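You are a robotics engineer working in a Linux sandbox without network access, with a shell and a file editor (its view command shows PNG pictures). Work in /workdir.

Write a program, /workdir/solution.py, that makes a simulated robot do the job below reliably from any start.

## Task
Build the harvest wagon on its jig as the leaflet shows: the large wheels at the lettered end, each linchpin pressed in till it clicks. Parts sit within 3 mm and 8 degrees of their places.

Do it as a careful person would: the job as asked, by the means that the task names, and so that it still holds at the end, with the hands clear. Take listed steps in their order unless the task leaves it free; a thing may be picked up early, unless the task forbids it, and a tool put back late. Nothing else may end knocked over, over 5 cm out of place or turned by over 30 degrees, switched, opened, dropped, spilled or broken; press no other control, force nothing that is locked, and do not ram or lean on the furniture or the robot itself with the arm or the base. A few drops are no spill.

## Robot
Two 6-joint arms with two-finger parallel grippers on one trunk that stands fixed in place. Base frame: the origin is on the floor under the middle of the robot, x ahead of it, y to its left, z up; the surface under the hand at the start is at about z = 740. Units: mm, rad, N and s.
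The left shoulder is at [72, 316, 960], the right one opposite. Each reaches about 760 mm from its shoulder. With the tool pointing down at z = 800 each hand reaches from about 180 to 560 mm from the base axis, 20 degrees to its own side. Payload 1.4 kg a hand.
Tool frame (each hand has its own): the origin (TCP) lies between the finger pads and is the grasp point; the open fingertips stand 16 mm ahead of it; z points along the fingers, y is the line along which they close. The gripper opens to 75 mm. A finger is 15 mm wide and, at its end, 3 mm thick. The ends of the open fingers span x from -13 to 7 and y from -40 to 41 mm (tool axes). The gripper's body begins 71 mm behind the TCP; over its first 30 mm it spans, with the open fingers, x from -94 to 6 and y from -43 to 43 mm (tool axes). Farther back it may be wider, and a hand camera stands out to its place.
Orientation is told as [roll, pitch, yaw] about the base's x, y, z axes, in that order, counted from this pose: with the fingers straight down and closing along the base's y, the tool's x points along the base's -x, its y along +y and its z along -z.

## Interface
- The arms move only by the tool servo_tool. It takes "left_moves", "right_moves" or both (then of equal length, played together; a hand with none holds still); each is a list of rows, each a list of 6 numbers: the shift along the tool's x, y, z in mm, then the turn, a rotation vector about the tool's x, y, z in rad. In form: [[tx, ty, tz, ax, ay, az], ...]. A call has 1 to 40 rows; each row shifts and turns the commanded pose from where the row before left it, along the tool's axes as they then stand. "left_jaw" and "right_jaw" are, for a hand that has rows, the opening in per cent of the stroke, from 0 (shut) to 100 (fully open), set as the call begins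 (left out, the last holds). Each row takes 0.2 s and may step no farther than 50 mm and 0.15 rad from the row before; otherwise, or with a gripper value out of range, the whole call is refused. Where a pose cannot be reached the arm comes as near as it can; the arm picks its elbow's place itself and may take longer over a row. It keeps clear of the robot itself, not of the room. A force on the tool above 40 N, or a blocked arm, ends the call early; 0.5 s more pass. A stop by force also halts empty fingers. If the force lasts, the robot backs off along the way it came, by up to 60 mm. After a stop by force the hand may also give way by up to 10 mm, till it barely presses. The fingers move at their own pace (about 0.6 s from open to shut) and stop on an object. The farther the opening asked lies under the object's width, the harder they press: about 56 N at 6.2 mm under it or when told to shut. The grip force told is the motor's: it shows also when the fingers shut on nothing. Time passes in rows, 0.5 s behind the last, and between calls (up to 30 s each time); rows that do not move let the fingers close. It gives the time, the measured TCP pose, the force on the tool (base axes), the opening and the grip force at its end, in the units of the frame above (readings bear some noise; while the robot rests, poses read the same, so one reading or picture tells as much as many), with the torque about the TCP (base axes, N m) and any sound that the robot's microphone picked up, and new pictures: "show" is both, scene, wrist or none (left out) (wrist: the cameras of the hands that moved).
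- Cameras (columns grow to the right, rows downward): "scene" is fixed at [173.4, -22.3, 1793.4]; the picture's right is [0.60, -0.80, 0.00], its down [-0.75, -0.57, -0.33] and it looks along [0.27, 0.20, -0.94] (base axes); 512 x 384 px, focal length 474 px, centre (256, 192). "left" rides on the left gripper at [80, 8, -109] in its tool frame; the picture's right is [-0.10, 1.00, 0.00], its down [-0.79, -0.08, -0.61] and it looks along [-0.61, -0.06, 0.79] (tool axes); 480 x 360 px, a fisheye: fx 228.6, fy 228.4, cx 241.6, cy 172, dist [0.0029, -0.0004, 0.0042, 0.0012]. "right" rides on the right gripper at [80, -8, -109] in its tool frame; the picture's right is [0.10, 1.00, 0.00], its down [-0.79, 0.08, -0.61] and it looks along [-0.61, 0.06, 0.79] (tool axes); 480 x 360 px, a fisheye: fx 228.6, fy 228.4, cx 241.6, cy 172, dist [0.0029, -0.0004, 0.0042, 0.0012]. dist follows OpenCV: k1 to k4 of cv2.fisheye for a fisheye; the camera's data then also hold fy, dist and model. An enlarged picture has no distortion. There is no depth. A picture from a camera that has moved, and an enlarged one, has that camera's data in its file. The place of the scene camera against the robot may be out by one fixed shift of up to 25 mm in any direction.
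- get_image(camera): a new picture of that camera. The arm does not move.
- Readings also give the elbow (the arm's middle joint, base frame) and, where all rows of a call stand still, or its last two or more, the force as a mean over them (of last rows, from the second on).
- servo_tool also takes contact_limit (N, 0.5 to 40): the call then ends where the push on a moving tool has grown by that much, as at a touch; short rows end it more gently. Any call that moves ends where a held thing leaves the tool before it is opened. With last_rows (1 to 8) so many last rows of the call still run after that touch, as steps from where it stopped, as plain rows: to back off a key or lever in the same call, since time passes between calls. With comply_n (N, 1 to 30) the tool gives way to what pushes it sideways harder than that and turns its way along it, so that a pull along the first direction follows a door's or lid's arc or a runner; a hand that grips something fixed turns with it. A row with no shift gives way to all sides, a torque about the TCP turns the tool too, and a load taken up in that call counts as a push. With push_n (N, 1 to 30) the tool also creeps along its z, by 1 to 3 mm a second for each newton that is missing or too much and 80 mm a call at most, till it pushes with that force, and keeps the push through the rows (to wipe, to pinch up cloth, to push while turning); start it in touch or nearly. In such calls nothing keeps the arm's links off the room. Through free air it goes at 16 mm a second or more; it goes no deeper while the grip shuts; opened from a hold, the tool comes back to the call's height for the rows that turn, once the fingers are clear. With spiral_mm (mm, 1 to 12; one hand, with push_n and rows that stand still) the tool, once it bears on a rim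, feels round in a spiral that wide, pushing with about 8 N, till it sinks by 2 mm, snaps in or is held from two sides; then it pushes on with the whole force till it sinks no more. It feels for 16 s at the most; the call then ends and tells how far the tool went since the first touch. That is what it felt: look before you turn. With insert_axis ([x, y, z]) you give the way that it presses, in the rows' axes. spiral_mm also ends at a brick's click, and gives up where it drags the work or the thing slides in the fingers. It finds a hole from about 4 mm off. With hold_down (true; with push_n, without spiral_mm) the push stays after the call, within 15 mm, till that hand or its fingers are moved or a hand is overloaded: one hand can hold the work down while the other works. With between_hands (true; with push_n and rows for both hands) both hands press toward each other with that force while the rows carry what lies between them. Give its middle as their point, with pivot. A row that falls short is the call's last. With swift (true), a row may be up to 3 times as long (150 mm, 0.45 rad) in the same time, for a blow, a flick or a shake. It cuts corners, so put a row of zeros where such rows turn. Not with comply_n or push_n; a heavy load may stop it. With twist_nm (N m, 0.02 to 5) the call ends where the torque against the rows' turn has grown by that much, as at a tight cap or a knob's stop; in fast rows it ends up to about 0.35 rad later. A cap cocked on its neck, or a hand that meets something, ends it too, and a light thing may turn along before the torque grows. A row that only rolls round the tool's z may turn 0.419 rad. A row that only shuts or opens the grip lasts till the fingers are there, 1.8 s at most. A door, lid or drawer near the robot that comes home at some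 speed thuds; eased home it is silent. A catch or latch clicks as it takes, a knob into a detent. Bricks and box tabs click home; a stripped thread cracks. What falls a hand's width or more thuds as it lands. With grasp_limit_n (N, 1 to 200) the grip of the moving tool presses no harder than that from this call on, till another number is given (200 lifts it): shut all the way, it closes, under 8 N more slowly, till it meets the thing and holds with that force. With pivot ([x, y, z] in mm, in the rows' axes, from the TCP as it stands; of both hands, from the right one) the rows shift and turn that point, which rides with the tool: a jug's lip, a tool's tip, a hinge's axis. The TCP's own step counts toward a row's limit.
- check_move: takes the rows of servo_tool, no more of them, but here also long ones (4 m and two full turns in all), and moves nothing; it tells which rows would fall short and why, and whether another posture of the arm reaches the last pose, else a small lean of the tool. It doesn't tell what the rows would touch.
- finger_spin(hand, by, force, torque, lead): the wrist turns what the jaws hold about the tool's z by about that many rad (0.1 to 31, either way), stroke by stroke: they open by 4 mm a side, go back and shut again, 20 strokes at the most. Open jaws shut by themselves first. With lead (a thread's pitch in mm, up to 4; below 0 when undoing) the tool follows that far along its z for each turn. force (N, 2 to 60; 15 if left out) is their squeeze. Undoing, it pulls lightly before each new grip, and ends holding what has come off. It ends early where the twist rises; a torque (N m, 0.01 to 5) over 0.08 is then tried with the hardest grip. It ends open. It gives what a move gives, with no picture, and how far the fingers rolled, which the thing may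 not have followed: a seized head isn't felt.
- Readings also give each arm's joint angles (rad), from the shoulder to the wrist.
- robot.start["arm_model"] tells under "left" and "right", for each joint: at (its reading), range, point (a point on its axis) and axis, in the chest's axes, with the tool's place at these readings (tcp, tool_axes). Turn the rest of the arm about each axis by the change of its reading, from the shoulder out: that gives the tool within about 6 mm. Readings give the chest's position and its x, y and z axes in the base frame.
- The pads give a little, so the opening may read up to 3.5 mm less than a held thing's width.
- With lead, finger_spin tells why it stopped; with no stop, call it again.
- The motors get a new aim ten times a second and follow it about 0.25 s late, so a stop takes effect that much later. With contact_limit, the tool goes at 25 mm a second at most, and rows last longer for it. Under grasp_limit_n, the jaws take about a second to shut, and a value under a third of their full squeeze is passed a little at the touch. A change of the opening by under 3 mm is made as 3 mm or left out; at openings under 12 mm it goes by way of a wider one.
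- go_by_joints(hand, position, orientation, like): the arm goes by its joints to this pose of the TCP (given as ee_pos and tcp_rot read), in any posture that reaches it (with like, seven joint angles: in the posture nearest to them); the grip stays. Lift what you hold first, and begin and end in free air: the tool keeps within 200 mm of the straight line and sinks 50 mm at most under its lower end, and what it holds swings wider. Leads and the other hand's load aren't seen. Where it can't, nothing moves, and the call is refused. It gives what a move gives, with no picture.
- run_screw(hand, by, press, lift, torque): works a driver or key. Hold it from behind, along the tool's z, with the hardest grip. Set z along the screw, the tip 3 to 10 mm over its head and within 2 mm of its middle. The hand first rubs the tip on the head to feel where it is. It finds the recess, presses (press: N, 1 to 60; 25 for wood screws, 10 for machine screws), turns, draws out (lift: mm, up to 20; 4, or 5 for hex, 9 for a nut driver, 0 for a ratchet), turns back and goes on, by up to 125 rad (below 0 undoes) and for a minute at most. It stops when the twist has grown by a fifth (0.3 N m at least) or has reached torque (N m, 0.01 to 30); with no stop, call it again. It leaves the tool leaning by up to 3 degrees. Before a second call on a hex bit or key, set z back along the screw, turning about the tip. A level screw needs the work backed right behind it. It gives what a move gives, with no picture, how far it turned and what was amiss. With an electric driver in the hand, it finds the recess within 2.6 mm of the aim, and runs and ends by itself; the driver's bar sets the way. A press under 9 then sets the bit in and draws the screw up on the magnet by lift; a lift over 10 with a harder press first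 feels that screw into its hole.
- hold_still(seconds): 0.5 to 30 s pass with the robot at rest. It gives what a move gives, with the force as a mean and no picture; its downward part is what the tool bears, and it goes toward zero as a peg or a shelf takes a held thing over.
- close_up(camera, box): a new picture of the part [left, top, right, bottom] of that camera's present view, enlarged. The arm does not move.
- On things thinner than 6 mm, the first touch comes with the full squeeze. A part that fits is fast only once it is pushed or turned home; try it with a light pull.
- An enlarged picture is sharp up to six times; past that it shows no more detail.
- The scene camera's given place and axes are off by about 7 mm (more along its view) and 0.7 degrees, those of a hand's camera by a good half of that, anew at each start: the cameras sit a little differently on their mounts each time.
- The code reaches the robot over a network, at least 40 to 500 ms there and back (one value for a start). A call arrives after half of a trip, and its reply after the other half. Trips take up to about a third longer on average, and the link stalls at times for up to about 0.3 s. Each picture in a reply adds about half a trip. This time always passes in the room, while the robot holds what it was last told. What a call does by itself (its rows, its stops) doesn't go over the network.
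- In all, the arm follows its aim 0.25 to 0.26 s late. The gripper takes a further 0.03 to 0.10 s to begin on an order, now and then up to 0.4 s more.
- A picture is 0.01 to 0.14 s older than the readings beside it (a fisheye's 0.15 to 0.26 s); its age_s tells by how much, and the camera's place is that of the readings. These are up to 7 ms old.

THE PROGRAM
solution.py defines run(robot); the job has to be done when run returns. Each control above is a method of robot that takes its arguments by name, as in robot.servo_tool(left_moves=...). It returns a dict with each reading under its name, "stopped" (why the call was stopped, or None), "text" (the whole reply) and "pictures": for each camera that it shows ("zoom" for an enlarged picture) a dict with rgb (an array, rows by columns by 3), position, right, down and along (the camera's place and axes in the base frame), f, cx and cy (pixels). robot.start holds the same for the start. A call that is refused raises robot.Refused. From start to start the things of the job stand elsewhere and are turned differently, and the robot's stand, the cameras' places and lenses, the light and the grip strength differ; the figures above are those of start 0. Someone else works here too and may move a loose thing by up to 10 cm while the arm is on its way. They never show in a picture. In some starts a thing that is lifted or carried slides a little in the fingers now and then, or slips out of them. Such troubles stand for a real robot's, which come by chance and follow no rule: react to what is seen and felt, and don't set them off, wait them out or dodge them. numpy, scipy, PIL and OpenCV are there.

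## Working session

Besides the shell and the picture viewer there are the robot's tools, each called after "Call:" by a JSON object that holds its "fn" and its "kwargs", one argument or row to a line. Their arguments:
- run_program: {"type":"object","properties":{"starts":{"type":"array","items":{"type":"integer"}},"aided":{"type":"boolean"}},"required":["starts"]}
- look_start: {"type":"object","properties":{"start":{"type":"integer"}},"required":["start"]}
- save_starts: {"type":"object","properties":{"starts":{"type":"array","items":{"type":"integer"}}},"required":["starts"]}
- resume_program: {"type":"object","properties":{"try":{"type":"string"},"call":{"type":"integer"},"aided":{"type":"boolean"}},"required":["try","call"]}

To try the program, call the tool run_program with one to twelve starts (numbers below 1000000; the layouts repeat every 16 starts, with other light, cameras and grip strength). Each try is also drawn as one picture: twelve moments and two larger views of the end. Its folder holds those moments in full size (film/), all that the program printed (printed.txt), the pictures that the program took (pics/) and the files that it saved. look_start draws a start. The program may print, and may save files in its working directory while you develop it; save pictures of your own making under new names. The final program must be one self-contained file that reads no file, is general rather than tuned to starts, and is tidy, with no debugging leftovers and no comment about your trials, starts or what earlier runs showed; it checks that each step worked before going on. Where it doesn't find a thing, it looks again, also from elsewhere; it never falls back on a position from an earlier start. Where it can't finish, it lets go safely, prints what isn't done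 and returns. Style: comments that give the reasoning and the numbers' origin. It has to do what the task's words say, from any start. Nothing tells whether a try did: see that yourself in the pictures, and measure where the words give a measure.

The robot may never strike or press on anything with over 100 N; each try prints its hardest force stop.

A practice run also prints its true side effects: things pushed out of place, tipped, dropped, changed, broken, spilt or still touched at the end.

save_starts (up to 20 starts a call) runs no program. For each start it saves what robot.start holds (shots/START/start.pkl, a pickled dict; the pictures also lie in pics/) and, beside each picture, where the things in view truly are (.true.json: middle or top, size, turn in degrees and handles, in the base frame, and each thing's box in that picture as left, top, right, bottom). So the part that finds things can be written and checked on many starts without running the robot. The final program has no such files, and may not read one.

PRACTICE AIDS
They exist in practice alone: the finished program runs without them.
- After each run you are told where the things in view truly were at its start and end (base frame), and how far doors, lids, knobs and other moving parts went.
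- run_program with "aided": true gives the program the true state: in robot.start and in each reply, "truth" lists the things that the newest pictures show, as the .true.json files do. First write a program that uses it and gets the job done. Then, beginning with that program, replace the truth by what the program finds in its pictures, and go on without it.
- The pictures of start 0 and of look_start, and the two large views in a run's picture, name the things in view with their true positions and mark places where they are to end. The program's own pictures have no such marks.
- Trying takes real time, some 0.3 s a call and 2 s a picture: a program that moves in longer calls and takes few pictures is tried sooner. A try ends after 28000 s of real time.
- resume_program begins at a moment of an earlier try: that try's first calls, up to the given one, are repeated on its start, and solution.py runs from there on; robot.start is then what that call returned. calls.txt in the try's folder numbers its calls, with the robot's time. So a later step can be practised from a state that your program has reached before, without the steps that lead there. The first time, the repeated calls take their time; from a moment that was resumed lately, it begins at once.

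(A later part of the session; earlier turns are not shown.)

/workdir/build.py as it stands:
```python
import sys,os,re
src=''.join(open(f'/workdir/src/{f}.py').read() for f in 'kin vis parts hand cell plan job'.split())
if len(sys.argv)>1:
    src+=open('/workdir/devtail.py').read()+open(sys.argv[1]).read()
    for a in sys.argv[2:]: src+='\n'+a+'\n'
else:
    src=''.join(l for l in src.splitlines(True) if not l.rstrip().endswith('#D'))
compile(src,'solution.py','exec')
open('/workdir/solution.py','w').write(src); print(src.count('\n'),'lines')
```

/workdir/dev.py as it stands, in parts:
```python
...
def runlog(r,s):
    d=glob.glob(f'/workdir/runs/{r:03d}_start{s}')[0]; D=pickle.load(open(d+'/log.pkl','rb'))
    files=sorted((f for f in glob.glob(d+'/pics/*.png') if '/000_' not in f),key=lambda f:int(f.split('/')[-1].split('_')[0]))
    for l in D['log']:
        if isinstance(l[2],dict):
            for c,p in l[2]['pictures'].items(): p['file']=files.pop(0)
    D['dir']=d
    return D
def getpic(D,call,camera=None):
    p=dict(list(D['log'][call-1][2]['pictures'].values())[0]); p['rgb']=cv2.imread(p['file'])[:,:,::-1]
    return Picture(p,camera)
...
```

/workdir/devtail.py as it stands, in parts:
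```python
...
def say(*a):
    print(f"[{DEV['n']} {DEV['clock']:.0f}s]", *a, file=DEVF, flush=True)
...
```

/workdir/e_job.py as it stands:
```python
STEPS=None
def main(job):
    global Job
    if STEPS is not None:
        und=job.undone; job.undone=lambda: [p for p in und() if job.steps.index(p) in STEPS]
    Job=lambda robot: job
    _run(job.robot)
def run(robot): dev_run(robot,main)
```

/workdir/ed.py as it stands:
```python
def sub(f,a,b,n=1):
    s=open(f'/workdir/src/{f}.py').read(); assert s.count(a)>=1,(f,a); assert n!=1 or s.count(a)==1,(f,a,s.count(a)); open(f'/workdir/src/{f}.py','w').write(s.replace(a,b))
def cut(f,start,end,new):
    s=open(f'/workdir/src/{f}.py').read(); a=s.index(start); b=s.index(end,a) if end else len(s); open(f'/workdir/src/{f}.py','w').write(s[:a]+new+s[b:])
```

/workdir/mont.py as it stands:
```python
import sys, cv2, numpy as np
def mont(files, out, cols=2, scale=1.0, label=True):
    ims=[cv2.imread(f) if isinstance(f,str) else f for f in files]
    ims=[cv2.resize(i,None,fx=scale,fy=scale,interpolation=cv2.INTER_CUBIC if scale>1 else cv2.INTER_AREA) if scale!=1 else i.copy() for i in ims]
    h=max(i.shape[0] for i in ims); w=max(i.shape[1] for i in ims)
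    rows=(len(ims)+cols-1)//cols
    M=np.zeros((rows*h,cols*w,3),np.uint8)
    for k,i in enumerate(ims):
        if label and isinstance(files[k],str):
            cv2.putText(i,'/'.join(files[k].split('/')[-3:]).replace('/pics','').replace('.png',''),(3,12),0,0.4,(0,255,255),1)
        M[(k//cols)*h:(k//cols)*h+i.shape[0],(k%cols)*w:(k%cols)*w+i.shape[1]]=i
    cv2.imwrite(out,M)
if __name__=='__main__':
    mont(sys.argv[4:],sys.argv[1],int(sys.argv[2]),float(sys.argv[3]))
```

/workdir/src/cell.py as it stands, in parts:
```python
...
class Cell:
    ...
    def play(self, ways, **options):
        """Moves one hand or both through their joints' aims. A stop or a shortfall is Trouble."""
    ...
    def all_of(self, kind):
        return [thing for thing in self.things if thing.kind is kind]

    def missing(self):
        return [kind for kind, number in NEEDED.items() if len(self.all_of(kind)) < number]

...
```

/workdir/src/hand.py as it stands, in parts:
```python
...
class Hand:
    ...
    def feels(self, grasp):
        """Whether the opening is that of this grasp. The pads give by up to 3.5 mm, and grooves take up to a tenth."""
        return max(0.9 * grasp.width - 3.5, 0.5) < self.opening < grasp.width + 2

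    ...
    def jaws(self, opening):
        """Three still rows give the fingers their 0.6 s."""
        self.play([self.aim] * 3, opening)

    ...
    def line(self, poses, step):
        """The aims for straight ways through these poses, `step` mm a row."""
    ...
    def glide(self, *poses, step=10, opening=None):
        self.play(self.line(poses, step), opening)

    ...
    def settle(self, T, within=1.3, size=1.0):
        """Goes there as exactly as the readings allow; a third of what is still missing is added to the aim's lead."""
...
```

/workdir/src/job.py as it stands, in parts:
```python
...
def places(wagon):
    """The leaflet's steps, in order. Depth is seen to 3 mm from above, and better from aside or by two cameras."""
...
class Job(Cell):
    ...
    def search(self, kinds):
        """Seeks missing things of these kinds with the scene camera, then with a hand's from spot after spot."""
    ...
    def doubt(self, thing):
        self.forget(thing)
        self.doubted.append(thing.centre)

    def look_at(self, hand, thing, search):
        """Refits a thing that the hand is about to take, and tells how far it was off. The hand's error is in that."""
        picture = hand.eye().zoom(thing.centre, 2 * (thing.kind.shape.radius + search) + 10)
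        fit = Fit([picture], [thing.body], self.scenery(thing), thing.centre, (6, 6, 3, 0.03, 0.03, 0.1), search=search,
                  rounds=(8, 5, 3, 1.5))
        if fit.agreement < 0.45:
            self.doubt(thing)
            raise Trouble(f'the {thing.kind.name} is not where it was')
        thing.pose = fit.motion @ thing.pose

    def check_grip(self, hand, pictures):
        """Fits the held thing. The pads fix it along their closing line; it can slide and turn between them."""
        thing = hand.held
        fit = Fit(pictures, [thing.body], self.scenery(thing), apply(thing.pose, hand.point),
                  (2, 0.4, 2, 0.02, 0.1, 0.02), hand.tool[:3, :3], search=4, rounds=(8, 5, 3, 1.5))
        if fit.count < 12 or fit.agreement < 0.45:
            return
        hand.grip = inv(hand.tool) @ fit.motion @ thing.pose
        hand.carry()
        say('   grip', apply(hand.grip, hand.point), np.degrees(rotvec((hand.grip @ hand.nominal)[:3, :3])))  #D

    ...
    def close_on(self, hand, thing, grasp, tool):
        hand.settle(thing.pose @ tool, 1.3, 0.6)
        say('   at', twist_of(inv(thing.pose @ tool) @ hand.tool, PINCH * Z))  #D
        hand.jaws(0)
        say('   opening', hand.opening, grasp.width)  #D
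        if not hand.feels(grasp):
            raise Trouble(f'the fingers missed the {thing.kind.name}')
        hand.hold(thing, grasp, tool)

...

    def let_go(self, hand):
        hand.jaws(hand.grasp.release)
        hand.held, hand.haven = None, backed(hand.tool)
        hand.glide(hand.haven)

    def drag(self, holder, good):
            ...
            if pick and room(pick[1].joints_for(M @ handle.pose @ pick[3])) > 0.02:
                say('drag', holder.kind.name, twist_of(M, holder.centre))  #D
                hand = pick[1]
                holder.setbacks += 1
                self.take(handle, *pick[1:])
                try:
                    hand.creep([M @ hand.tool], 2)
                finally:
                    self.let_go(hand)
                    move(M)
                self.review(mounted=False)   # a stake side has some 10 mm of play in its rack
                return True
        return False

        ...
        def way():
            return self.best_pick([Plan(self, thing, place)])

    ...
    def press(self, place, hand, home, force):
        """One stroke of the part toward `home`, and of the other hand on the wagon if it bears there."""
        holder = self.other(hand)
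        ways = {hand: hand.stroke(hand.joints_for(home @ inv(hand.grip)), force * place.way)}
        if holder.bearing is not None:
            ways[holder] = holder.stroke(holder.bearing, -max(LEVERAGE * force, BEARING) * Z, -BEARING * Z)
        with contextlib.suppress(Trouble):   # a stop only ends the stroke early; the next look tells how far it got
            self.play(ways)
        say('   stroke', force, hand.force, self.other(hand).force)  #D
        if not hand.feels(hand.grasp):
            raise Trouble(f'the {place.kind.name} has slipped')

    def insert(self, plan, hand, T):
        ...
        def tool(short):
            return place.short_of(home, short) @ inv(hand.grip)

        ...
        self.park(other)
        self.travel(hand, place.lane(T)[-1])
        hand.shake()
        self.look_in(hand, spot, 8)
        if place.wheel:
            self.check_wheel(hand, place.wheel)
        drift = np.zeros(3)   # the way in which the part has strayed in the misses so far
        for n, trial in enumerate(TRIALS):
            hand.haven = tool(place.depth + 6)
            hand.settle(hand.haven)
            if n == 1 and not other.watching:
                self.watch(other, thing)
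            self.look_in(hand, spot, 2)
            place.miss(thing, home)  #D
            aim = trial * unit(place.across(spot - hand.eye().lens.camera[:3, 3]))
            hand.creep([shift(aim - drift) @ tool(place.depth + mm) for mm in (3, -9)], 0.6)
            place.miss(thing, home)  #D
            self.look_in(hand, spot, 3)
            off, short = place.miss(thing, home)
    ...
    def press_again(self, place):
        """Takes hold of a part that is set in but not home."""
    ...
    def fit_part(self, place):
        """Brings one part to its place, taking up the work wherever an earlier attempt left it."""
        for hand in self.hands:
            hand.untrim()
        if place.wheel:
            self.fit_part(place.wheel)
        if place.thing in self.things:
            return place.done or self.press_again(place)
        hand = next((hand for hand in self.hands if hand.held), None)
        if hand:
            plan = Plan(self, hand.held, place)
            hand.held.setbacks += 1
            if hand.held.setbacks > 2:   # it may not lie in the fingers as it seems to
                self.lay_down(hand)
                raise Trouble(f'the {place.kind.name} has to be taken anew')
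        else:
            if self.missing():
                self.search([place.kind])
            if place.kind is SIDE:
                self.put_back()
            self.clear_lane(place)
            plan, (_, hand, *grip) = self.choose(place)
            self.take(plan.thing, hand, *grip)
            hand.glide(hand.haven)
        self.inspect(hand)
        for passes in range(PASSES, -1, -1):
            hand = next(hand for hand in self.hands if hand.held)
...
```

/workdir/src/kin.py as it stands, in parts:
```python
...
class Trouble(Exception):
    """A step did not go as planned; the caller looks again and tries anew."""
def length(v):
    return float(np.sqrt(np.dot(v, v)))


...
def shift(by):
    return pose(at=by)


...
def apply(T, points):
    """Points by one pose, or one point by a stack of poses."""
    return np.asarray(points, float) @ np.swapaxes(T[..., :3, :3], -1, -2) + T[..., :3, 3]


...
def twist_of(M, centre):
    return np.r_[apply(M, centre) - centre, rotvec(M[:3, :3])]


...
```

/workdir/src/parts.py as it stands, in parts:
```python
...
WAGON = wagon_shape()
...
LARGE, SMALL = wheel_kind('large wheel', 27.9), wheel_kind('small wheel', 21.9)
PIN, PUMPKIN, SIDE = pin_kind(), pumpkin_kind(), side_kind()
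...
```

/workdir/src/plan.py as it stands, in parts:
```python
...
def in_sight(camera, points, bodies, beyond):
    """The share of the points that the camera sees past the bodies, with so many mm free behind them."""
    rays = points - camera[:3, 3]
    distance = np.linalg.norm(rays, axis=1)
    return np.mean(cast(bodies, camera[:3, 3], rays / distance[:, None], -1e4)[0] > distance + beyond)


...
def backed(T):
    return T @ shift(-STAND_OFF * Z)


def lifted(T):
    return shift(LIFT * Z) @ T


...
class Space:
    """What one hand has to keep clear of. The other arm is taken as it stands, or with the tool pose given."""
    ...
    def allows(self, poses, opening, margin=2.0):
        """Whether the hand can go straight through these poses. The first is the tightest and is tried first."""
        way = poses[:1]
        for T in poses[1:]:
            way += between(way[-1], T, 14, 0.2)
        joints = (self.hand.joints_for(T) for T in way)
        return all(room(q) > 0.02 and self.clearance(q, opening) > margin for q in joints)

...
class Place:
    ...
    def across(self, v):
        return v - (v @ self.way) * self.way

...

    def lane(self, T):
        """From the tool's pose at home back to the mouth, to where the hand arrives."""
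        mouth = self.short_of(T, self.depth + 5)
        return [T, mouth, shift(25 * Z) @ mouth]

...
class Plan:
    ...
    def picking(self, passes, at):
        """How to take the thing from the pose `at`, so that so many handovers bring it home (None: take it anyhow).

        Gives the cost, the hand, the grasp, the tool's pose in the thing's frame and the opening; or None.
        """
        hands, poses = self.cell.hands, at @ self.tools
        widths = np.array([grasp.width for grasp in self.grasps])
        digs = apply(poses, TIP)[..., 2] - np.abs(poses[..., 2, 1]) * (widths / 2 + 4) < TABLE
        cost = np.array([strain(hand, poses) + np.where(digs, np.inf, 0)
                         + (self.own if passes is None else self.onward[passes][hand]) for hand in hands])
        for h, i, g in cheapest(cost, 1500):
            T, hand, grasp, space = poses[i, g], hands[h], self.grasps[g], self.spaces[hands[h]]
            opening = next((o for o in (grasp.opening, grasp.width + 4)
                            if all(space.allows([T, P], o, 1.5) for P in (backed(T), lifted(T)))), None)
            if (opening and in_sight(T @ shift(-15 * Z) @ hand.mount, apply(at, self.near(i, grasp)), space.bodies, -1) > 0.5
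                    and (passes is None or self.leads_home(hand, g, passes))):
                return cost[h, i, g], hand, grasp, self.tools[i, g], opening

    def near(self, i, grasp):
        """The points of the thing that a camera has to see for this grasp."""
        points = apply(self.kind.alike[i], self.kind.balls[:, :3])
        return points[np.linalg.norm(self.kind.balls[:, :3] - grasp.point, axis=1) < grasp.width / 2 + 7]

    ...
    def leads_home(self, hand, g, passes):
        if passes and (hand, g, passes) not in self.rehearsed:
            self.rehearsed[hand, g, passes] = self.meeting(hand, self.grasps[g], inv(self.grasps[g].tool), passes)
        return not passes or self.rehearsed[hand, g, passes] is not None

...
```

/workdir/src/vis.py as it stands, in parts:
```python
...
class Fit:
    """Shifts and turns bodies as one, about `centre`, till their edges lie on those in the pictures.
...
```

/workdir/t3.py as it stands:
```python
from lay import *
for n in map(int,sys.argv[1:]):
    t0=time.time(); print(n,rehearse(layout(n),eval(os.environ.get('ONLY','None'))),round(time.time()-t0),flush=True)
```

```bash
cd /workdir; export OMP_NUM_THREADS=1; cat ed.py; python3 - <<'E'
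from ed import *
sub('job','''        if fit.agreement < 0.45:
            self.doubt(thing)
            raise Trouble(f'the {thing.kind.name} is not where it was')''','''        if fit.agreement < (0.25 if thing.mounted else 0.45):   # the wagon hides and shades what is mounted on it
            self.doubt(thing)
            raise Trouble(f'the {thing.kind.name} is not where it was')''')
sub('job','''        if fit.count < 12 or fit.agreement < 0.45:
            return
''','''        if len(pictures) > 1 and fit.agreement < 0.6:   # the two cameras are at odds
            return self.check_grip(hand, pictures[:1])
        if fit.count < 12 or fit.agreement < 0.45:
            return
''')
sub('job','''    def let_go(self, hand):
        hand.jaws(hand.grasp.release)
''','''    def let_go(self, hand, wider=0):
        """Opens, by so many mm more than planned if there is room for that, and backs out."""
        if wider and not Space(hand).allows([hand.tool, backed(hand.tool)], hand.grasp.release + wider):
            return self.let_go(hand, wider - 4)
        hand.jaws(hand.grasp.release + wider)
''')
sub('job','''        self.let_go(hand)
        self.look_at(hand, thing, 3)
''','''        self.let_go(hand, 8 if place.kind in (LARGE, SMALL) else 0)   # a finger that rubs on a wheel draws it back
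        self.look_at(hand, thing, 8)
''')
sub('job','''            hand.haven = tool(place.depth + 6)
            hand.settle(hand.haven)
''','''            hand.settle(tool(place.depth + 6))
            hand.haven = hand.tool
''')
sub('job','''            with contextlib.suppress(Trouble):
                hand.glide(haven, step=5)
            if length''','''            way = hand.line([haven], 5)
            with contextlib.suppress(Trouble):
                hand.play(way)
            if length''')
sub('job','''        if place.thing in self.things:
            return place.done or self.press_again(place)
        hand = next((hand for hand in self.hands if hand.held), None)
        if hand:
''','''        hand = next((hand for hand in self.hands if hand.held), None)
        if self.missing() and not (hand or place.thing in self.things):
            self.search([place.kind])
        for thing in self.all_of(place.kind):   # one that was lost sight of may turn up in its place
            if not (hand or thing.mounted) and place.holds(thing):
                thing.mounted, place.thing, place.done = True, thing, False
        if place.thing in self.things:
            return place.done or self.press_again(place)
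        if hand:
''')
sub('job','''            if self.missing():
                self.search([place.kind])
            if place.kind is SIDE:''','''            if place.kind is SIDE:''')
sub('plan','''    def lane(self, T):''','''    def holds(self, thing):
        """Whether the thing is on its axle or peg or in its holes, be it only part of the way."""
        off = thing.centre - apply(self.pose, thing.kind.shape.centre)
        return length(self.across(off)) < 4 and abs(off @ self.way) < self.depth - 6

    def lane(self, T):''')
E
python3 build.py e_job.py; grep -n "def fit_part" -A32 src/job.py
cat > t55.py <<'E'
from dev import *
D=runlog(41,152); W=[S for t,S in D['snaps'] if t=='prep'][0]['wagon']; pl=places(W)[4]
for call in (310,438):
    p=getpic(D,call,D['cams'][call])
    for nm,P in (('there',pl.pose),('absent',shift((-45,10,0))@pl.pose),('absent',shift((0,40,0))@pl.pose)):
        fit=Fit([p],[(SMALL.shape,P)],[(WAGON,W)],P[:3,3],(6,6,3,.03,.03,.1),search=8,rounds=(8,5,3,1.5)); print(call,nm,round(fit.agreement,2),fit.count,fit.expected,twist_of(fit.motion,P[:3,3]))
E
python3 t55.py; grep -h -A3 "stroke" runs/04[01]_*/dev.txt runs/039_*/dev.txt | grep -h "look_at" | awk '{print $4,$9}' | sort -k1,1 -k2n | awk '{a[$1]=a[$1]" "$2} END{for(k in a) print k, substr(a[k],1,80)}'
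```

```text
def sub(f,a,b,n=1):
    s=open(f'/workdir/src/{f}.py').read(); assert s.count(a)>=1,(f,a); assert n!=1 or s.count(a)==1,(f,a,s.count(a)); open(f'/workdir/src/{f}.py','w').write(s.replace(a,b))
def cut(f,start,end,new):
    s=open(f'/workdir/src/{f}.py').read(); a=s.index(start); b=s.index(end,a) if end else len(s); open(f'/workdir/src/{f}.py','w').write(s[:a]+new+s[b:])
2289 lines
511:    def fit_part(self, place):
512-        """Brings one part to its place, taking up the work wherever an earlier attempt left it."""
513-        for hand in self.hands:
514-            hand.untrim()
515-        if place.wheel:
516-            self.fit_part(place.wheel)
517-        hand = next((hand for hand in self.hands if hand.held), None)
518-        if self.missing() and not (hand or place.thing in self.things):
519-            self.search([place.kind])
520-        for thing in self.all_of(place.kind):   # one that was lost sight of may turn up in its place
521-            if not (hand or thing.mounted) and place.holds(thing):
522-                thing.mounted, place.thing, place.done = True, thing, False
523-        if place.thing in self.things:
524-            return place.done or self.press_again(place)
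525-        if hand:
526-            plan = Plan(self, hand.held, place)
527-            hand.held.setbacks += 1
528-            if hand.held.setbacks > 2:   # it may not lie in the fingers as it seems to
529-                self.lay_down(hand)
530-                raise Trouble(f'the {place.kind.name} has to be taken anew')
531-        else:
532-            if place.kind is SIDE:
533-                self.put_back()
534-            self.clear_lane(place)
535-            plan, (_, hand, *grip) = self.choose(place)
536-            self.take(plan.thing, hand, *grip)
537-            hand.glide(hand.haven)
538-        self.inspect(hand)
539-        for passes in range(PASSES, -1, -1):
540-            hand = next(hand for hand in self.hands if hand.held)
541-            hand.untrim()
542-            T = plan.placing(hand, inv(hand.grip), hand.grasp.release, 1)[1]
543-            if T is not None:
310 there 0.75 95 126 [-0.37  3.83  0.85 -0.    0.    0.01]
310 absent 0.14 11 79 [-8.03  0.37 -0.2  -0.    0.    0.01]
310 absent 0.02 4 238 [-1.89 -2.66 -0.58 -0.    0.    0.01]
438 there 0.85 192 230 [-1.4   4.92  0.5   0.    0.    0.01]
438 absent 0.08 12 158 [-0.75 -3.26 -0.32 -0.   -0.   -0.05]
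438 absent 0.01 2 179 [-0.01 -6.25 -0.01  0.   -0.    0.  ]
```

```bash
cd /workdir; export OMP_NUM_THREADS=1; for s in 149 157; do grep -B12 "TROUBLE" runs/041_start$s/dev.txt | grep -v "review\|search" | cut -c1-170; done; python3 ov.py 41 152 4 0.8 485 488 492 512 | tail -1
```

```text
[108 219s]    grip [-0.36 -0.    9.83] [-0.12 -0.21 -0.2 ]
[108 219s]    miss [-0.24 -0.    0.61] short 32.44 tilt [-0.04  0.25 -0.09]
[109 225s]    stroke 4 [-1.9  1.1 -0.4] [0.7 0.1 0.2]
[111 225s]   fit WAGON look_in pics [110, 111] agree 0.97 n 325/336 move [-0.83  0.75 -0.54] [-0.11  0.09 -0.48] sd [0.16 0.16 0.21]
[111 225s]   fit LARGE check_grip pics [111] agree 1.00 n 147/147 move [-0.06 -0.03  0.29] [-0.66 -0.09 -0.07] sd [0.26 1.47 1.14]
[111 225s]    grip [-0.38 -0.02  9.54] [-0.19 -0.87 -0.22]
[111 225s]    miss [-0.04 -0.    0.73] short -0.65 tilt [-0.22  0.09  0.27]
[111 225s]    miss [-0.04 -0.    0.73] short -0.65 tilt [-0.22  0.09  0.27]
[114 230s]   fit LARGE look_at pics [114] agree 0.92 n 173/189 move [-0.99 -1.55  0.37] [-0.19  0.14 -0.67] sd [0.24 1.13 1.22]
[114 230s] ===== rear left linchpin
[114 230s] pick linchpin [305.2  120.4  745.66] left lean 38.0 [ 0.  0. 11.] 11
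[118 261s]   fit PIN look_at pics [118] agree 0.02 n 3/86 move [-8.78 -0.58  0.35] [0.02 0.01 0.95] sd [1.62 4.43 2.98]
[118 261s] TROUBLE rear left linchpin the linchpin is not where it was
--
[141 277s] pick linchpin [321.23 170.39 745.7 ] left lean 38.0 [ 0.  0. 11.] 11
[146 317s]   fit PIN look_at pics [146] agree 0.91 n 81/91 move [-0.13 -0.94  2.38] [-0.32  0.07 -0.58] sd [0.12 0.39 1.46]
[147 322s]       settle [ 0.36 -0.12  0.55] lead [ 1.5 -0.7  0.  -2.1  1.4 -0.4]
[148 322s]   fit PIN look_at pics [148] agree 0.95 n 78/84 move [-0.1  -0.02  0.69] [-0.16  0.03  0.18] sd [0.12 0.25 1.42]
[149 326s]       settle [ 0.24 -1.43  0.3 ] lead [ 0.8 -1.7  2.8 -4.5  1.9 -2. ]
[150 328s]       settle [ 0.53 -0.54  0.52] lead [ 0.8 -1.7  4.  -5.6  1.7 -2.2]
[151 331s]       settle [ 1.93 -1.95  5.35] lead [ 0.3  4.2  4.5 -8.5  0.4 -2.5]
[152 334s]       settle [ 2.37 -2.21  5.77] lead [ -0.9   9.2   5.9 -12.5  -2.8  -3.2]
[152 334s]    at [ 2.23  2.79 -5.57 -0.01  0.   -0.  ]
[153 335s]    opening 0.0 11
[153 335s] TROUBLE rear left linchpin the fingers missed the linchpin
--
[354 767s]    miss [-0.38 -0.    0.98] short -0.31 tilt [-1.04 -0.04 -0.29]
[357 771s]   fit SMALL look_at pics [357] agree 0.81 n 84/104 move [0.42 1.5  0.83] [ 0.2  -0.02  0.43] sd [0.8  1.74 2.39]
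[357 771s] ===== front right wheel
[357 771s] pick small wheel [577.1    0.1  770.22] right lean 38.0 [16.9  0.   0. ] 8.8
[361 788s]   fit SMALL look_at pics [361] agree 0.80 n 183/233 move [-1.33 -0.73 -1.21] [-0.16 -0.01 -0.08] sd [1.04 0.21 0.48]
[362 794s]       settle [-0.49 -0.23 -2.72] lead [ 1.1 -5.6  5.3 -3.5  1.3  0.5]
[363 798s]       settle [-1.15 -0.21 -1.85] lead [ 0.7 -3.9 -1.   2.1  1.   0.7]
[364 798s]   fit SMALL look_at pics [364] agree 0.82 n 156/193 move [ 0.64 -0.39 -0.46] [-0.07  0.05  0.12] sd [0.89 0.2  0.4 ]
[365 802s]       settle [ 0.28  2.53 11.31] lead [-0.7  3.6 -1.5 -0.3 -0.5  0.5]
[366 804s]       settle [ 0.31  2.63 11.04] lead [-1.8  8.2  4.4 -8.8 -0.3  0.5]
[366 804s]    at [-7.26  2.58 -8.34 -0.   -0.   -0.  ]
[367 806s]    opening 0.0 8.8
[367 806s] TROUBLE front right wheel the fingers missed the small wheel
[483 1202s]    miss [-0.22 -0.87  0.  ] short 6.28 tilt [-0.85  0.2  -0.  ]
[484 1210s] TEXT ['heard: snap'] None
[484 1210s]    stroke 18 [ 9.7 -1.9 -0.4] [0.7 1.  5.8]
[486 1210s]   fit WAGON look_in pics [485, 486] agree 0.94 n 381/449 move [1.18 1.   1.26] [-0.22 -0.09  0.3 ] sd [0.18 0.13 0.25]
[487 1210s]   fit WAGON look_in pics [487] agree 0.77 n 157/259 move [ 0.63 -0.6   0.14] [-0.08 -0.04 -0.05] sd [0.51 0.6  0.56]
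[488 1210s]   fit PIN check_grip pics [486, 488] agree 1.00 n 32/32 move [-0.05 -0.22  0.42] [-0.22  0.12 -0.  ] sd [0.2  0.32 0.33]
[488 1210s]    grip [ 2.28  0.01 12.69] [-0.36  0.98  0.01]
[488 1210s]    miss [-0.22 -1.15  0.  ] short 0.88 tilt [-0.48  0.23 -0.03]
[491 1216s]   fit PIN look_at pics [491] agree 1.00 n 43/43 move [-0.96  0.08 -0.82] [-0.09 -0.2  -0.44] sd [0.33 0.87 1.77]
[494 1227s] ===== front right linchpin
[494 1227s] pick linchpin [227.33  66.05 745.46] left lean 0.0 [-0. -0. -9.] 3.2
[498 1258s]   fit PIN look_at pics [498] agree 0.00 n 0/87 move [0. 0. 0.] [0. 0. 0.] sd [6. 6. 3.]
[498 1258s] TROUBLE front right linchpin the linchpin is not where it was
3
```

View /workdir/v/a.png

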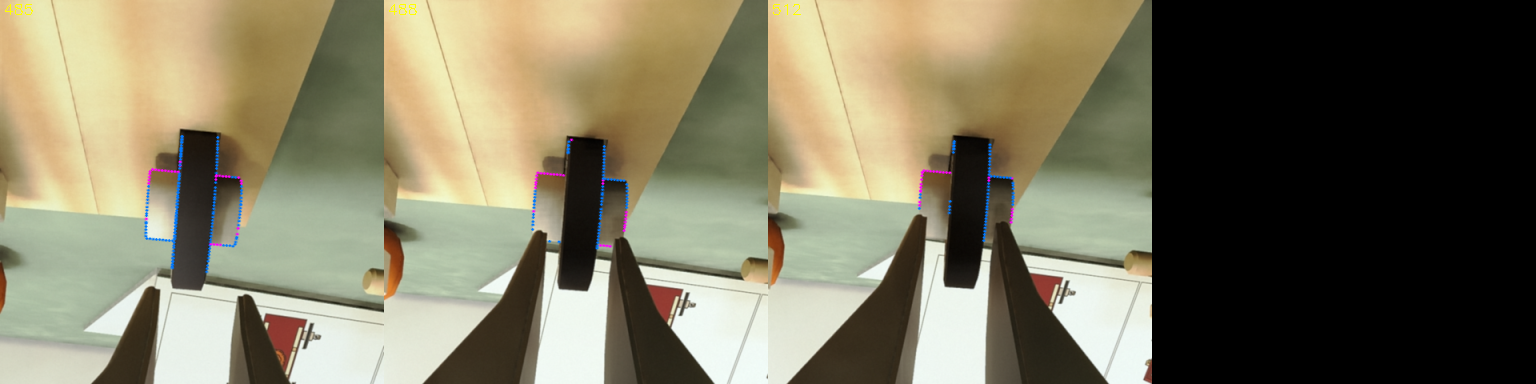

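```bash
cd /workdir; export OMP_NUM_THREADS=1; python3 - <<'E'
from ed import *
cut('plan','''            opening = next((o for o in (grasp.opening, grasp.width + 4)''','''    def near(self''','''
            def free(opening):
                return all(space.allows([T, P], opening, 1.5) for P in (backed(T), lifted(T)))

            opening = next(filter(free, (grasp.opening, grasp.width + 4)), None)
            if (opening and in_sight(T @ shift(-15 * Z) @ hand.mount, apply(at, self.near(i, grasp)), space.bodies, -1) > 0.5
                    and (passes is None or self.leads_home(hand, g, passes))):
                # Friction lets a hand stray by 3 mm as it comes in, so it opens 4 mm a side wider if that leaves 3 to spare.
                return cost[h, i, g], hand, grasp, self.tools[i, g], opening + 8 * free(opening + 14)

''')
sub('job','''        hand.settle(thing.pose @ tool, 1.3, 0.6)
        say('   at',''','''        lead = hand.lead
        hand.settle(thing.pose @ tool, 1.3, 0.6)
        say('   at',''')
sub('job','''        if not hand.feels(grasp):
            raise Trouble(f'the fingers missed''','''        if not hand.feels(grasp):
            hand.lead = lead   # what held the hand back was not friction
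            raise Trouble(f'the fingers missed''')
E
python3 build.py e_job.py; ONLY='[0,2,4,8,9]' timeout 500 python3 t3.py 8 2>&1 | tail -3
```

```text
2295 lines
8 rlw:L0w56=0l rll:R21w3n>(45,44)=15lh47[37s] flw:L7w44=15l p:L62w6=62l lss:L10w9=10l 44
```

Call:
{"fn": "run_program", "kwargs": {
  "starts": [168,171,165,160,163,172]
}}

```text
start 168: the program ran to its end; ended at 1232 s after 608 calls; force stops 0; side effects: none; picture: runs/042_start168/film.png
truly, at the start (base frame, mm): large wheel middle [412.0, 443.0, 775.0], turned -160.0 degrees; small wheel middle [515.0, 481.0, 769.0], turned 20.0 degrees; stake side middle [445.0, 519.0, 769.0], turned -70.0 degrees; large wheel middle [447.0, 87.0, 775.0], turned -168.0 degrees; small wheel middle [554.0, 110.0, 769.0], turned 12.0 degrees; stake side middle [516.0, 41.0, 769.0], turned -78.0 degrees; wagon pumpkin middle [729.0, 36.0, 766.0], turned 10.0 degrees; linchpin middle [331.0, 284.0, 745.0], turned -42.0 degrees; linchpin middle [335.0, 380.0, 745.0], turned 164.0 degrees; linchpin middle [410.0, 290.0, 745.0], turned 90.0 degrees; linchpin middle [342.0, 152.0, 745.0], turned 94.0 degrees; brown kit box right front ear middle [369.0, -271.0, 741.0], turned to -0.0 degrees (shut 90.0, open 0.0); brown kit box right side middle [369.0, -378.0, 741.0], turned to 0.0 degrees (shut 90.0, open 0.0); brown kit box front wall middle [480.0, -273.0, 741.0], turned to -0.0 degrees (shut 90.0, open 0.0); brown kit box wall top middle [480.0, -245.0, 741.0], turned to -0.0 degrees (shut 90.0, open 0.0); brown kit box middle [480.0, -378.0, 741.0], turned 180.0 degrees
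truly, at the end (base frame, mm): large wheel middle [466.0, 329.0, 775.0], turned 0.0 degrees; small wheel middle [590.0, 329.0, 769.0], turned 0.0 degrees; stake side middle [529.0, 307.0, 821.0], turned -89.0 degrees; large wheel middle [467.0, 212.0, 775.0], turned 0.0 degrees; small wheel middle [591.0, 212.0, 769.0], turned 0.0 degrees; stake side middle [529.0, 233.0, 821.0], turned -90.0 degrees; wagon pumpkin middle [528.0, 270.0, 834.0], turned 53.0 degrees; linchpin middle [591.0, 194.0, 776.0], turned -33.0 degrees; linchpin middle [590.0, 347.0, 776.0], turned 91.0 degrees; linchpin middle [467.0, 193.0, 782.0], turned -154.0 degrees; linchpin middle [466.0, 346.0, 782.0], turned 153.0 degrees; brown kit box right front ear middle [369.0, -271.0, 741.0], turned to -0.0 degrees (shut 90.0, open 0.0); brown kit box right side middle [369.0, -378.0, 741.0], turned to 0.0 degrees (shut 90.0, open 0.0); wheel rack middle [456.0, 491.0, 748.0], turned -70.0 degrees; brown kit box right back ear middle [370.0, -484.0, 741.0], turned to 0.0 degrees (shut 90.0, open 0.0); brown kit box front wall middle [480.0, -273.0, 741.0], turned to -0.0 degrees (shut 90.0, open 0.0)
truly, parts that move: brown kit box right front ear turns from 90 (shut) to 0 (open) degrees: -0 at the start, -0 to -0 on the way, -0 at the end; brown kit box right side turns from 90 (shut) to 0 (open) degrees: 0 at the start, 0 to 0 on the way, 0 at the end; brown kit box front wall turns from 90 (shut) to 0 (open) degrees: -0 at the start, -0 to -0 on the way, -0 at the end; brown kit box wall top turns from 90 (shut) to 0 (open) degrees: -0 at the start, -0 to -0 on the way, -0 at the end; brown kit box right back ear turns from 90 (shut) to 0 (open) degrees: 0 at the start, 0 to 0 on the way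, 0 at the end; brown kit box inner wall turns from 90 (shut) to 0 (open) degrees: 0 at the start, 0 to 0 on the way, 0 at the end
The wagon is built.

start 171: the program crashed; ended at 608 s after 301 calls; force stops 0; side effects: none; picture: runs/042_start171/film.png
truly, at the start (base frame, mm): large wheel middle [376.0, 319.0, 775.0], turned -171.0 degrees; small wheel middle [485.0, 335.0, 769.0], turned 8.0 degrees; stake side middle [425.0, 387.0, 769.0], turned -82.0 degrees; large wheel middle [454.0, -6.0, 775.0], turned 160.0 degrees; small wheel middle [558.0, -44.0, 769.0], turned -20.0 degrees; stake side middle [488.0, -82.0, 769.0], turned -110.0 degrees; wagon pumpkin middle [695.0, 20.0, 766.0], turned 164.0 degrees; linchpin middle [334.0, 199.0, 745.0], turned 43.0 degrees; linchpin middle [381.0, 237.0, 757.0], turned -89.0 degrees; linchpin middle [382.0, 149.0, 757.0], turned -89.0 degrees; linchpin middle [321.0, 53.0, 745.0], turned 56.0 degrees; brown kit box right front ear middle [369.0, -371.0, 741.0], turned to -0.0 degrees (shut 90.0, open 0.0); brown kit box right side middle [369.0, -478.0, 741.0], turned to 0.0 degrees (shut 90.0, open 0.0); linchpin block middle [382.0, 171.0, 748.0], turned -89.0 degrees; wheel rack middle [429.0, 357.0, 748.0], turned -82.0 degrees; brown kit box front wall middle [480.0, -373.0, 741.0], turned to -0.0 degrees (shut 90.0, open 0.0)
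truly, at the end (base frame, mm): large wheel middle [468.0, 229.0, 776.0], turned 0.0 degrees; small wheel middle [592.0, 234.0, 769.0], turned 0.0 degrees; stake side middle [425.0, 387.0, 769.0], turned -82.0 degrees; large wheel middle [467.0, 113.0, 775.0], turned 0.0 degrees; small wheel middle [466.0, 21.0, 777.0], turned -64.0 degrees; stake side middle [482.0, -8.0, 769.0], turned -116.0 degrees; wagon pumpkin middle [695.0, 20.0, 766.0], turned 164.0 degrees; linchpin middle [334.0, 199.0, 745.0], turned 43.0 degrees; linchpin middle [468.0, 247.0, 782.0], turned -13.0 degrees; linchpin middle [467.0, 94.0, 782.0], turned -46.0 degrees; linchpin middle [321.0, 53.0, 745.0], turned 56.0 degrees; wheel rack middle [495.0, 20.0, 748.0], turned -116.0 degrees; wagon bed middle [557.0, 170.0, 805.0], turned -90.0 degrees; linchpin block middle [381.0, 168.0, 748.0], turned -89.0 degrees; brown kit box inner wall middle [480.0, -318.0, 741.0], turned to 0.0 degrees (shut 90.0, open 0.0); wheel rack middle [429.0, 357.0, 748.0], turned -82.0 degrees
truly, parts that move: brown kit box right front ear turns from 90 (shut) to 0 (open) degrees: -0 at the start, -0 to -0 on the way, -0 at the end; brown kit box right side turns from 90 (shut) to 0 (open) degrees: 0 at the start, 0 to 0 on the way, 0 at the end; brown kit box front wall turns from 90 (shut) to 0 (open) degrees: -0 at the start, -0 to -0 on the way, -0 at the end; brown kit box wall top turns from 90 (shut) to 0 (open) degrees: -0 at the start, -0 to -0 on the way, -0 at the end; brown kit box inner wall turns from 90 (shut) to 0 (open) degrees: 0 at the start, 0 to 0 on the way, 0 at the end; brown kit box left front ear turns from 90 (shut) to 0 (open) degrees: -0 at the start, -0 to -0 on the way, -0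 at the end
front right wheel: the left arm cannot reach that far
front right wheel: the left arm cannot reach that far
front right wheel: a pose was out of reach
CRASH ValueError: <<run_path>.Thing object at 0x7f7280416e00> is not in list
Traceback (most recent call last):
  File "solution.py", line 2295, in run
    def run(robot): dev_run(robot,main)
                    ~~~~~~~^^^^^^^^^^^^
  File "solution.py", line 2285, in dev_run
    snap(job, 'end')
    ~~~~^^^^^^^^^^^^
  File "solution.py", line 2277, in snap
    DEV.setdefault('snaps', []).append((tag, dump(job)))
                                             ~~~~^^^^^
  File "solution.py", line 2275, in dump
    held=job.things.index(h.held) if h.held else None, grasp=h.held.kind.grasps.index(h.grasp) if h.held else None) for h in job.hands])
         ~~~~~~~~~~~~~~~~^^^^^^^^
ValueError: <<run_path>.Thing object at 0x7f7280416e00> is not in list

start 165: the program ran to its end; ended at 1456 s after 651 calls; force stops 0; side effects: none; picture: runs/042_start165/film.png
truly, at the start (base frame, mm): large wheel middle [359.0, 349.0, 775.0], turned 178.0 degrees; small wheel middle [469.0, 344.0, 769.0], turned -3.0 degrees; stake side middle [419.0, 407.0, 769.0], turned -92.0 degrees; large wheel middle [467.0, 16.0, 775.0], turned -173.0 degrees; small wheel middle [576.0, 30.0, 769.0], turned 7.0 degrees; stake side middle [532.0, -36.0, 769.0], turned -83.0 degrees; wagon pumpkin middle [728.0, 71.0, 766.0], turned 176.0 degrees; linchpin middle [321.0, 200.0, 745.0], turned 77.0 degrees; linchpin middle [447.0, 291.0, 745.0], turned -178.0 degrees; linchpin middle [305.0, 151.0, 745.0], turned 103.0 degrees; linchpin middle [387.0, 15.0, 745.0], turned 13.0 degrees; brown kit box right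 front ear middle [369.0, -371.0, 741.0], turned to -0.0 degrees (shut 90.0, open 0.0); linchpin block middle [370.0, 170.0, 748.0], turned -90.0 degrees; brown kit box right side middle [369.0, -478.0, 741.0], turned to 0.0 degrees (shut 90.0, open 0.0); wheel rack middle [418.0, 377.0, 748.0], turned -92.0 degrees; brown kit box front wall middle [480.0, -373.0, 741.0], turned to -0.0 degrees (shut 90.0, open 0.0)
truly, at the end (base frame, mm): large wheel middle [467.0, 229.0, 775.0], turned -180.0 degrees; stake side middle [529.0, 208.0, 821.0], turned -90.0 degrees; large wheel middle [467.0, 112.0, 775.0], turned -180.0 degrees; small wheel middle [591.0, 112.0, 770.0], turned -180.0 degrees; stake side middle [530.0, 133.0, 821.0], turned -90.0 degrees; wagon pumpkin middle [529.0, 171.0, 834.0], turned 180.0 degrees; linchpin middle [591.0, 247.0, 775.0], turned 93.0 degrees; linchpin middle [591.0, 94.0, 776.0], turned -165.0 degrees; linchpin middle [467.0, 247.0, 782.0], turned 142.0 degrees; linchpin middle [467.0, 94.0, 782.0], turned -161.0 degrees; brown kit box right front ear middle [369.0, -371.0, 741.0], turned to -0.0 degrees (shut 90.0, open 0.0); wheel rack middle [418.0, 377.0, 748.0], turned -92.0 degrees; brown kit box right side middle [369.0, -478.0, 741.0], turned to 0.0 degrees (shut 90.0, open 0.0); brown kit box inner wall middle [480.0, -318.0, 741.0], turned to 0.0 degrees (shut 90.0, open 0.0); brown kit box wall top middle [480.0, -345.0, 741.0], turned to -0.0 degrees (shut 90.0, open 0.0); brown kit box front wall middle [480.0, -373.0, 741.0], turned to -0.0 degrees (shut 90.0, open 0.0)
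truly, parts that move: brown kit box right front ear turns from 90 (shut) to 0 (open) degrees: -0 at the start, -0 to -0 on the way, -0 at the end; brown kit box right side turns from 90 (shut) to 0 (open) degrees: 0 at the start, 0 to 0 on the way, 0 at the end; brown kit box front wall turns from 90 (shut) to 0 (open) degrees: -0 at the start, -0 to -0 on the way, -0 at the end; brown kit box wall top turns from 90 (shut) to 0 (open) degrees: -0 at the start, -0 to -0 on the way, -0 at the end; brown kit box inner wall turns from 90 (shut) to 0 (open) degrees: 0 at the start, 0 to 0 on the way, 0 at the end; brown kit box left front ear turns from 90 (shut) to 0 (open) degrees: -0 at the start, -0 to -0 on the way, -0 at the end
front right wheel: the small wheel has to be taken anew
front right wheel: the small wheel has to be taken anew
front right wheel: the small wheel has to be taken anew
The wagon is built.

start 160: the program ran to its end; ended at 1184 s after 585 calls; force stops 0; side effects: none; picture: runs/042_start160/film.png
truly, at the start (base frame, mm): large wheel middle [469.0, 406.0, 775.0], turned 160.0 degrees; small wheel middle [572.0, 368.0, 769.0], turned -20.0 degrees; stake side middle [544.0, 442.0, 769.0], turned -110.0 degrees; large wheel middle [410.0, 33.0, 775.0], turned 178.0 degrees; small wheel middle [520.0, 30.0, 769.0], turned -2.0 degrees; stake side middle [466.0, -28.0, 769.0], turned -92.0 degrees; wagon pumpkin middle [507.0, -170.0, 766.0], turned -131.0 degrees; linchpin middle [299.0, 202.0, 757.0], turned -98.0 degrees; linchpin middle [436.0, 300.0, 745.0], turned -118.0 degrees; linchpin middle [351.0, 225.0, 745.0], turned -82.0 degrees; linchpin middle [321.0, 61.0, 745.0], turned 103.0 degrees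; brown kit box inner wall middle [430.0, -318.0, 741.0], turned to 0.0 degrees (shut 90.0, open 0.0); brown kit box wall top middle [430.0, -345.0, 741.0], turned to -0.0 degrees (shut 90.0, open 0.0); brown kit box front wall middle [430.0, -373.0, 741.0], turned to -0.0 degrees (shut 90.0, open 0.0); brown kit box right front ear middle [319.0, -371.0, 741.0], turned to -0.0 degrees (shut 90.0, open 0.0); brown kit box left front ear middle [541.0, -371.0, 741.0], turned to -0.0 degrees (shut 90.0, open 0.0)
truly, at the end (base frame, mm): large wheel middle [416.0, 228.0, 775.0], turned 0.0 degrees; small wheel middle [540.0, 229.0, 769.0], turned -180.0 degrees; stake side middle [479.0, 207.0, 821.0], turned -90.0 degrees; large wheel middle [417.0, 112.0, 775.0], turned -180.0 degrees; small wheel middle [541.0, 113.0, 769.0], turned 0.0 degrees; stake side middle [479.0, 133.0, 821.0], turned -90.0 degrees; wagon pumpkin middle [479.0, 170.0, 834.0], turned -80.0 degrees; linchpin middle [416.0, 246.0, 782.0], turned -75.0 degrees; linchpin middle [540.0, 247.0, 776.0], turned 113.0 degrees; linchpin middle [417.0, 93.0, 782.0], turned -2.0 degrees; linchpin middle [541.0, 94.0, 776.0], turned 158.0 degrees; brown kit box right front ear middle [319.0, -371.0, 741.0], turned to -0.0 degrees (shut 90.0, open 0.0); brown kit box inner wall middle [430.0, -318.0, 741.0], turned to 0.0 degrees (shut 90.0, open 0.0); brown kit box wall top middle [430.0, -345.0, 741.0], turned to -0.0 degrees (shut 90.0, open 0.0); brown kit box front wall middle [430.0, -373.0, 741.0], turned to -0.0 degrees (shut 90.0, open 0.0); brown kit box right side middle [319.0, -478.0, 741.0], turned to 0.0 degrees (shut 90.0, open 0.0)
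truly, parts that move: brown kit box inner wall turns from 90 (shut) to 0 (open) degrees: 0 at the start, 0 to 0 on the way, 0 at the end; brown kit box wall top turns from 90 (shut) to 0 (open) degrees: -0 at the start, -0 to -0 on the way, -0 at the end; brown kit box front wall turns from 90 (shut) to 0 (open) degrees: -0 at the start, -0 to -0 on the way, -0 at the end; brown kit box right front ear turns from 90 (shut) to 0 (open) degrees: -0 at the start, -0 to -0 on the way, -0 at the end; brown kit box left front ear turns from 90 (shut) to 0 (open) degrees: -0 at the start, -0 to -0 on the way, -0 at the end; brown kit box right side turns from 90 (shut) to 0 (open) degrees: 0 at the start, 0 to 0 on the way, 0 at the end
front right linchpin: the linchpin is not where it was
front right linchpin: the fingers missed the linchpin
front right linchpin: the fingers missed the linchpin
The wagon is built.

start 163: the program ran to its end; ended at 1484 s after 675 calls; force stops 0; side effects: none; picture: runs/042_start163/film.png
truly, at the start (base frame, mm): large wheel middle [442.0, 363.0, 775.0], turned -158.0 degrees; small wheel middle [544.0, 405.0, 769.0], turned 22.0 degrees; stake side middle [473.0, 440.0, 769.0], turned -68.0 degrees; large wheel middle [320.0, 20.0, 775.0], turned -171.0 degrees; small wheel middle [428.0, 37.0, 769.0], turned 9.0 degrees; stake side middle [386.0, -30.0, 769.0], turned -81.0 degrees; wagon pumpkin middle [548.0, 27.0, 766.0], turned 101.0 degrees; linchpin middle [283.0, 336.0, 745.0], turned -8.0 degrees; linchpin middle [342.0, 338.0, 745.0], turned 178.0 degrees; linchpin middle [320.0, 148.0, 757.0], turned -90.0 degrees; linchpin middle [347.0, 105.0, 745.0], turned -17.0 degrees; brown kit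 box right front ear middle [319.0, -371.0, 741.0], turned to -0.0 degrees (shut 90.0, open 0.0); brown kit box right side middle [319.0, -478.0, 741.0], turned to 0.0 degrees (shut 90.0, open 0.0); brown kit box front wall middle [430.0, -373.0, 741.0], turned to -0.0 degrees (shut 90.0, open 0.0); brown kit box wall top middle [430.0, -345.0, 741.0], turned to -0.0 degrees (shut 90.0, open 0.0); brown kit box inner wall middle [430.0, -318.0, 741.0], turned to 0.0 degrees (shut 90.0, open 0.0)
truly, at the end (base frame, mm): large wheel middle [417.0, 227.0, 775.0], turned 1.0 degrees; small wheel middle [541.0, 230.0, 769.0], turned 1.0 degrees; stake side middle [479.0, 207.0, 821.0], turned -89.0 degrees; large wheel middle [418.0, 111.0, 775.0], turned -179.0 degrees; small wheel middle [542.0, 111.0, 769.0], turned 1.0 degrees; stake side middle [480.0, 133.0, 821.0], turned -90.0 degrees; wagon pumpkin middle [479.0, 170.0, 834.0], turned 113.0 degrees; linchpin middle [418.0, 93.0, 782.0], turned -150.0 degrees; linchpin middle [541.0, 247.0, 776.0], turned 12.0 degrees; linchpin middle [417.0, 246.0, 782.0], turned -22.0 degrees; linchpin middle [542.0, 94.0, 776.0], turned 65.0 degrees; brown kit box right front ear middle [319.0, -371.0, 741.0], turned to -0.0 degrees (shut 90.0, open 0.0); brown kit box inner wall middle [430.0, -318.0, 741.0], turned to 0.0 degrees (shut 90.0, open 0.0); brown kit box wall top middle [430.0, -345.0, 741.0], turned to -0.0 degrees (shut 90.0, open 0.0); brown kit box front wall middle [430.0, -373.0, 741.0], turned to -0.0 degrees (shut 90.0, open 0.0); brown kit box right side middle [319.0, -478.0, 741.0], turned to 0.0 degrees (shut 90.0, open 0.0)
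truly, parts that move: brown kit box right front ear turns from 90 (shut) to 0 (open) degrees: -0 at the start, -0 to -0 on the way, -0 at the end; brown kit box right side turns from 90 (shut) to 0 (open) degrees: 0 at the start, 0 to 0 on the way, 0 at the end; brown kit box front wall turns from 90 (shut) to 0 (open) degrees: -0 at the start, -0 to -0 on the way, -0 at the end; brown kit box wall top turns from 90 (shut) to 0 (open) degrees: -0 at the start, -0 to -0 on the way, -0 at the end; brown kit box inner wall turns from 90 (shut) to 0 (open) degrees: 0 at the start, 0 to 0 on the way, 0 at the end; brown kit box left front ear turns from 90 (shut) to 0 (open) degrees: -0 at the start, -0 to -0 on the way, -0 at the end; brown kit box left side turns from 90 (shut) to 0 (open) degrees: 0 at the start, 0 to 0 on the way, 0 at the end
front right linchpin: the front right wheel has slid out
The wagon is built.

start 172: the program ran to its end; ended at 1320 s after 583 calls; force stops 0; side effects: none; picture: runs/042_start172/film.png
truly, at the start (base frame, mm): large wheel middle [396.0, 152.0, 775.0], turned -173.0 degrees; small wheel middle [505.0, 166.0, 769.0], turned 7.0 degrees; stake side middle [446.0, 219.0, 769.0], turned -83.0 degrees; large wheel middle [336.0, -201.0, 775.0], turned 178.0 degrees; small wheel middle [446.0, -204.0, 769.0], turned -1.0 degrees; stake side middle [393.0, -263.0, 769.0], turned -92.0 degrees; wagon pumpkin middle [560.0, -184.0, 766.0], turned 16.0 degrees; linchpin middle [301.0, 138.0, 745.0], turned 78.0 degrees; linchpin middle [224.0, 102.0, 745.0], turned -117.0 degrees; linchpin middle [232.0, -173.0, 745.0], turned 89.0 degrees; linchpin middle [308.0, 2.0, 745.0], turned -67.0 degrees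; linchpin block middle [270.0, -30.0, 748.0], turned -90.0 degrees; wagon bed middle [457.0, -30.0, 805.0], turned -90.0 degrees; wheel rack middle [450.0, 189.0, 748.0], turned -83.0 degrees; wheel rack middle [394.0, -233.0, 748.0], turned -92.0 degrees
truly, at the end (base frame, mm): large wheel middle [369.0, -88.0, 775.0], turned 0.0 degrees; small wheel middle [494.0, 28.0, 769.0], turned 180.0 degrees; stake side middle [431.0, 7.0, 821.0], turned -90.0 degrees; large wheel middle [370.0, 30.0, 775.0], turned 0.0 degrees; small wheel middle [493.0, -88.0, 770.0], turned 0.0 degrees; stake side middle [431.0, -67.0, 821.0], turned -90.0 degrees; wagon pumpkin middle [432.0, -30.0, 834.0], turned -122.0 degrees; linchpin middle [494.0, 47.0, 776.0], turned 32.0 degrees; linchpin middle [370.0, 47.0, 782.0], turned 109.0 degrees; linchpin middle [369.0, -106.0, 782.0], turned -107.0 degrees; linchpin middle [493.0, -106.0, 776.0], turned 48.0 degrees; brown kit box right front ear middle [269.0, -571.0, 741.0], turned to -0.0 degrees (shut 90.0, open 0.0); brown kit box inner wall middle [380.0, -518.0, 741.0], turned to 0.0 degrees (shut 90.0, open 0.0); brown kit box wall top middle [380.0, -545.0, 741.0], turned to -0.0 degrees (shut 90.0, open 0.0); brown kit box front wall middle [380.0, -573.0, 741.0], turned to -0.0 degrees (shut 90.0, open 0.0); wheel rack middle [450.0, 190.0, 748.0], turned -83.0 degrees
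truly, parts that move: brown kit box inner wall turns from 90 (shut) to 0 (open) degrees: 0 at the start, 0 to 0 on the way, 0 at the end; brown kit box right front ear turns from 90 (shut) to 0 (open) degrees: -0 at the start, -0 to -0 on the way, -0 at the end; brown kit box wall top turns from 90 (shut) to 0 (open) degrees: -0 at the start, -0 to -0 on the way, -0 at the end; brown kit box front wall turns from 90 (shut) to 0 (open) degrees: -0 at the start, -0 to -0 on the way, -0 at the end; brown kit box right side turns from 90 (shut) to 0 (open) degrees: 0 at the start, 0 to 0 on the way, 0 at the end
pumpkin: the pumpkin is not home
The wagon is built.
```

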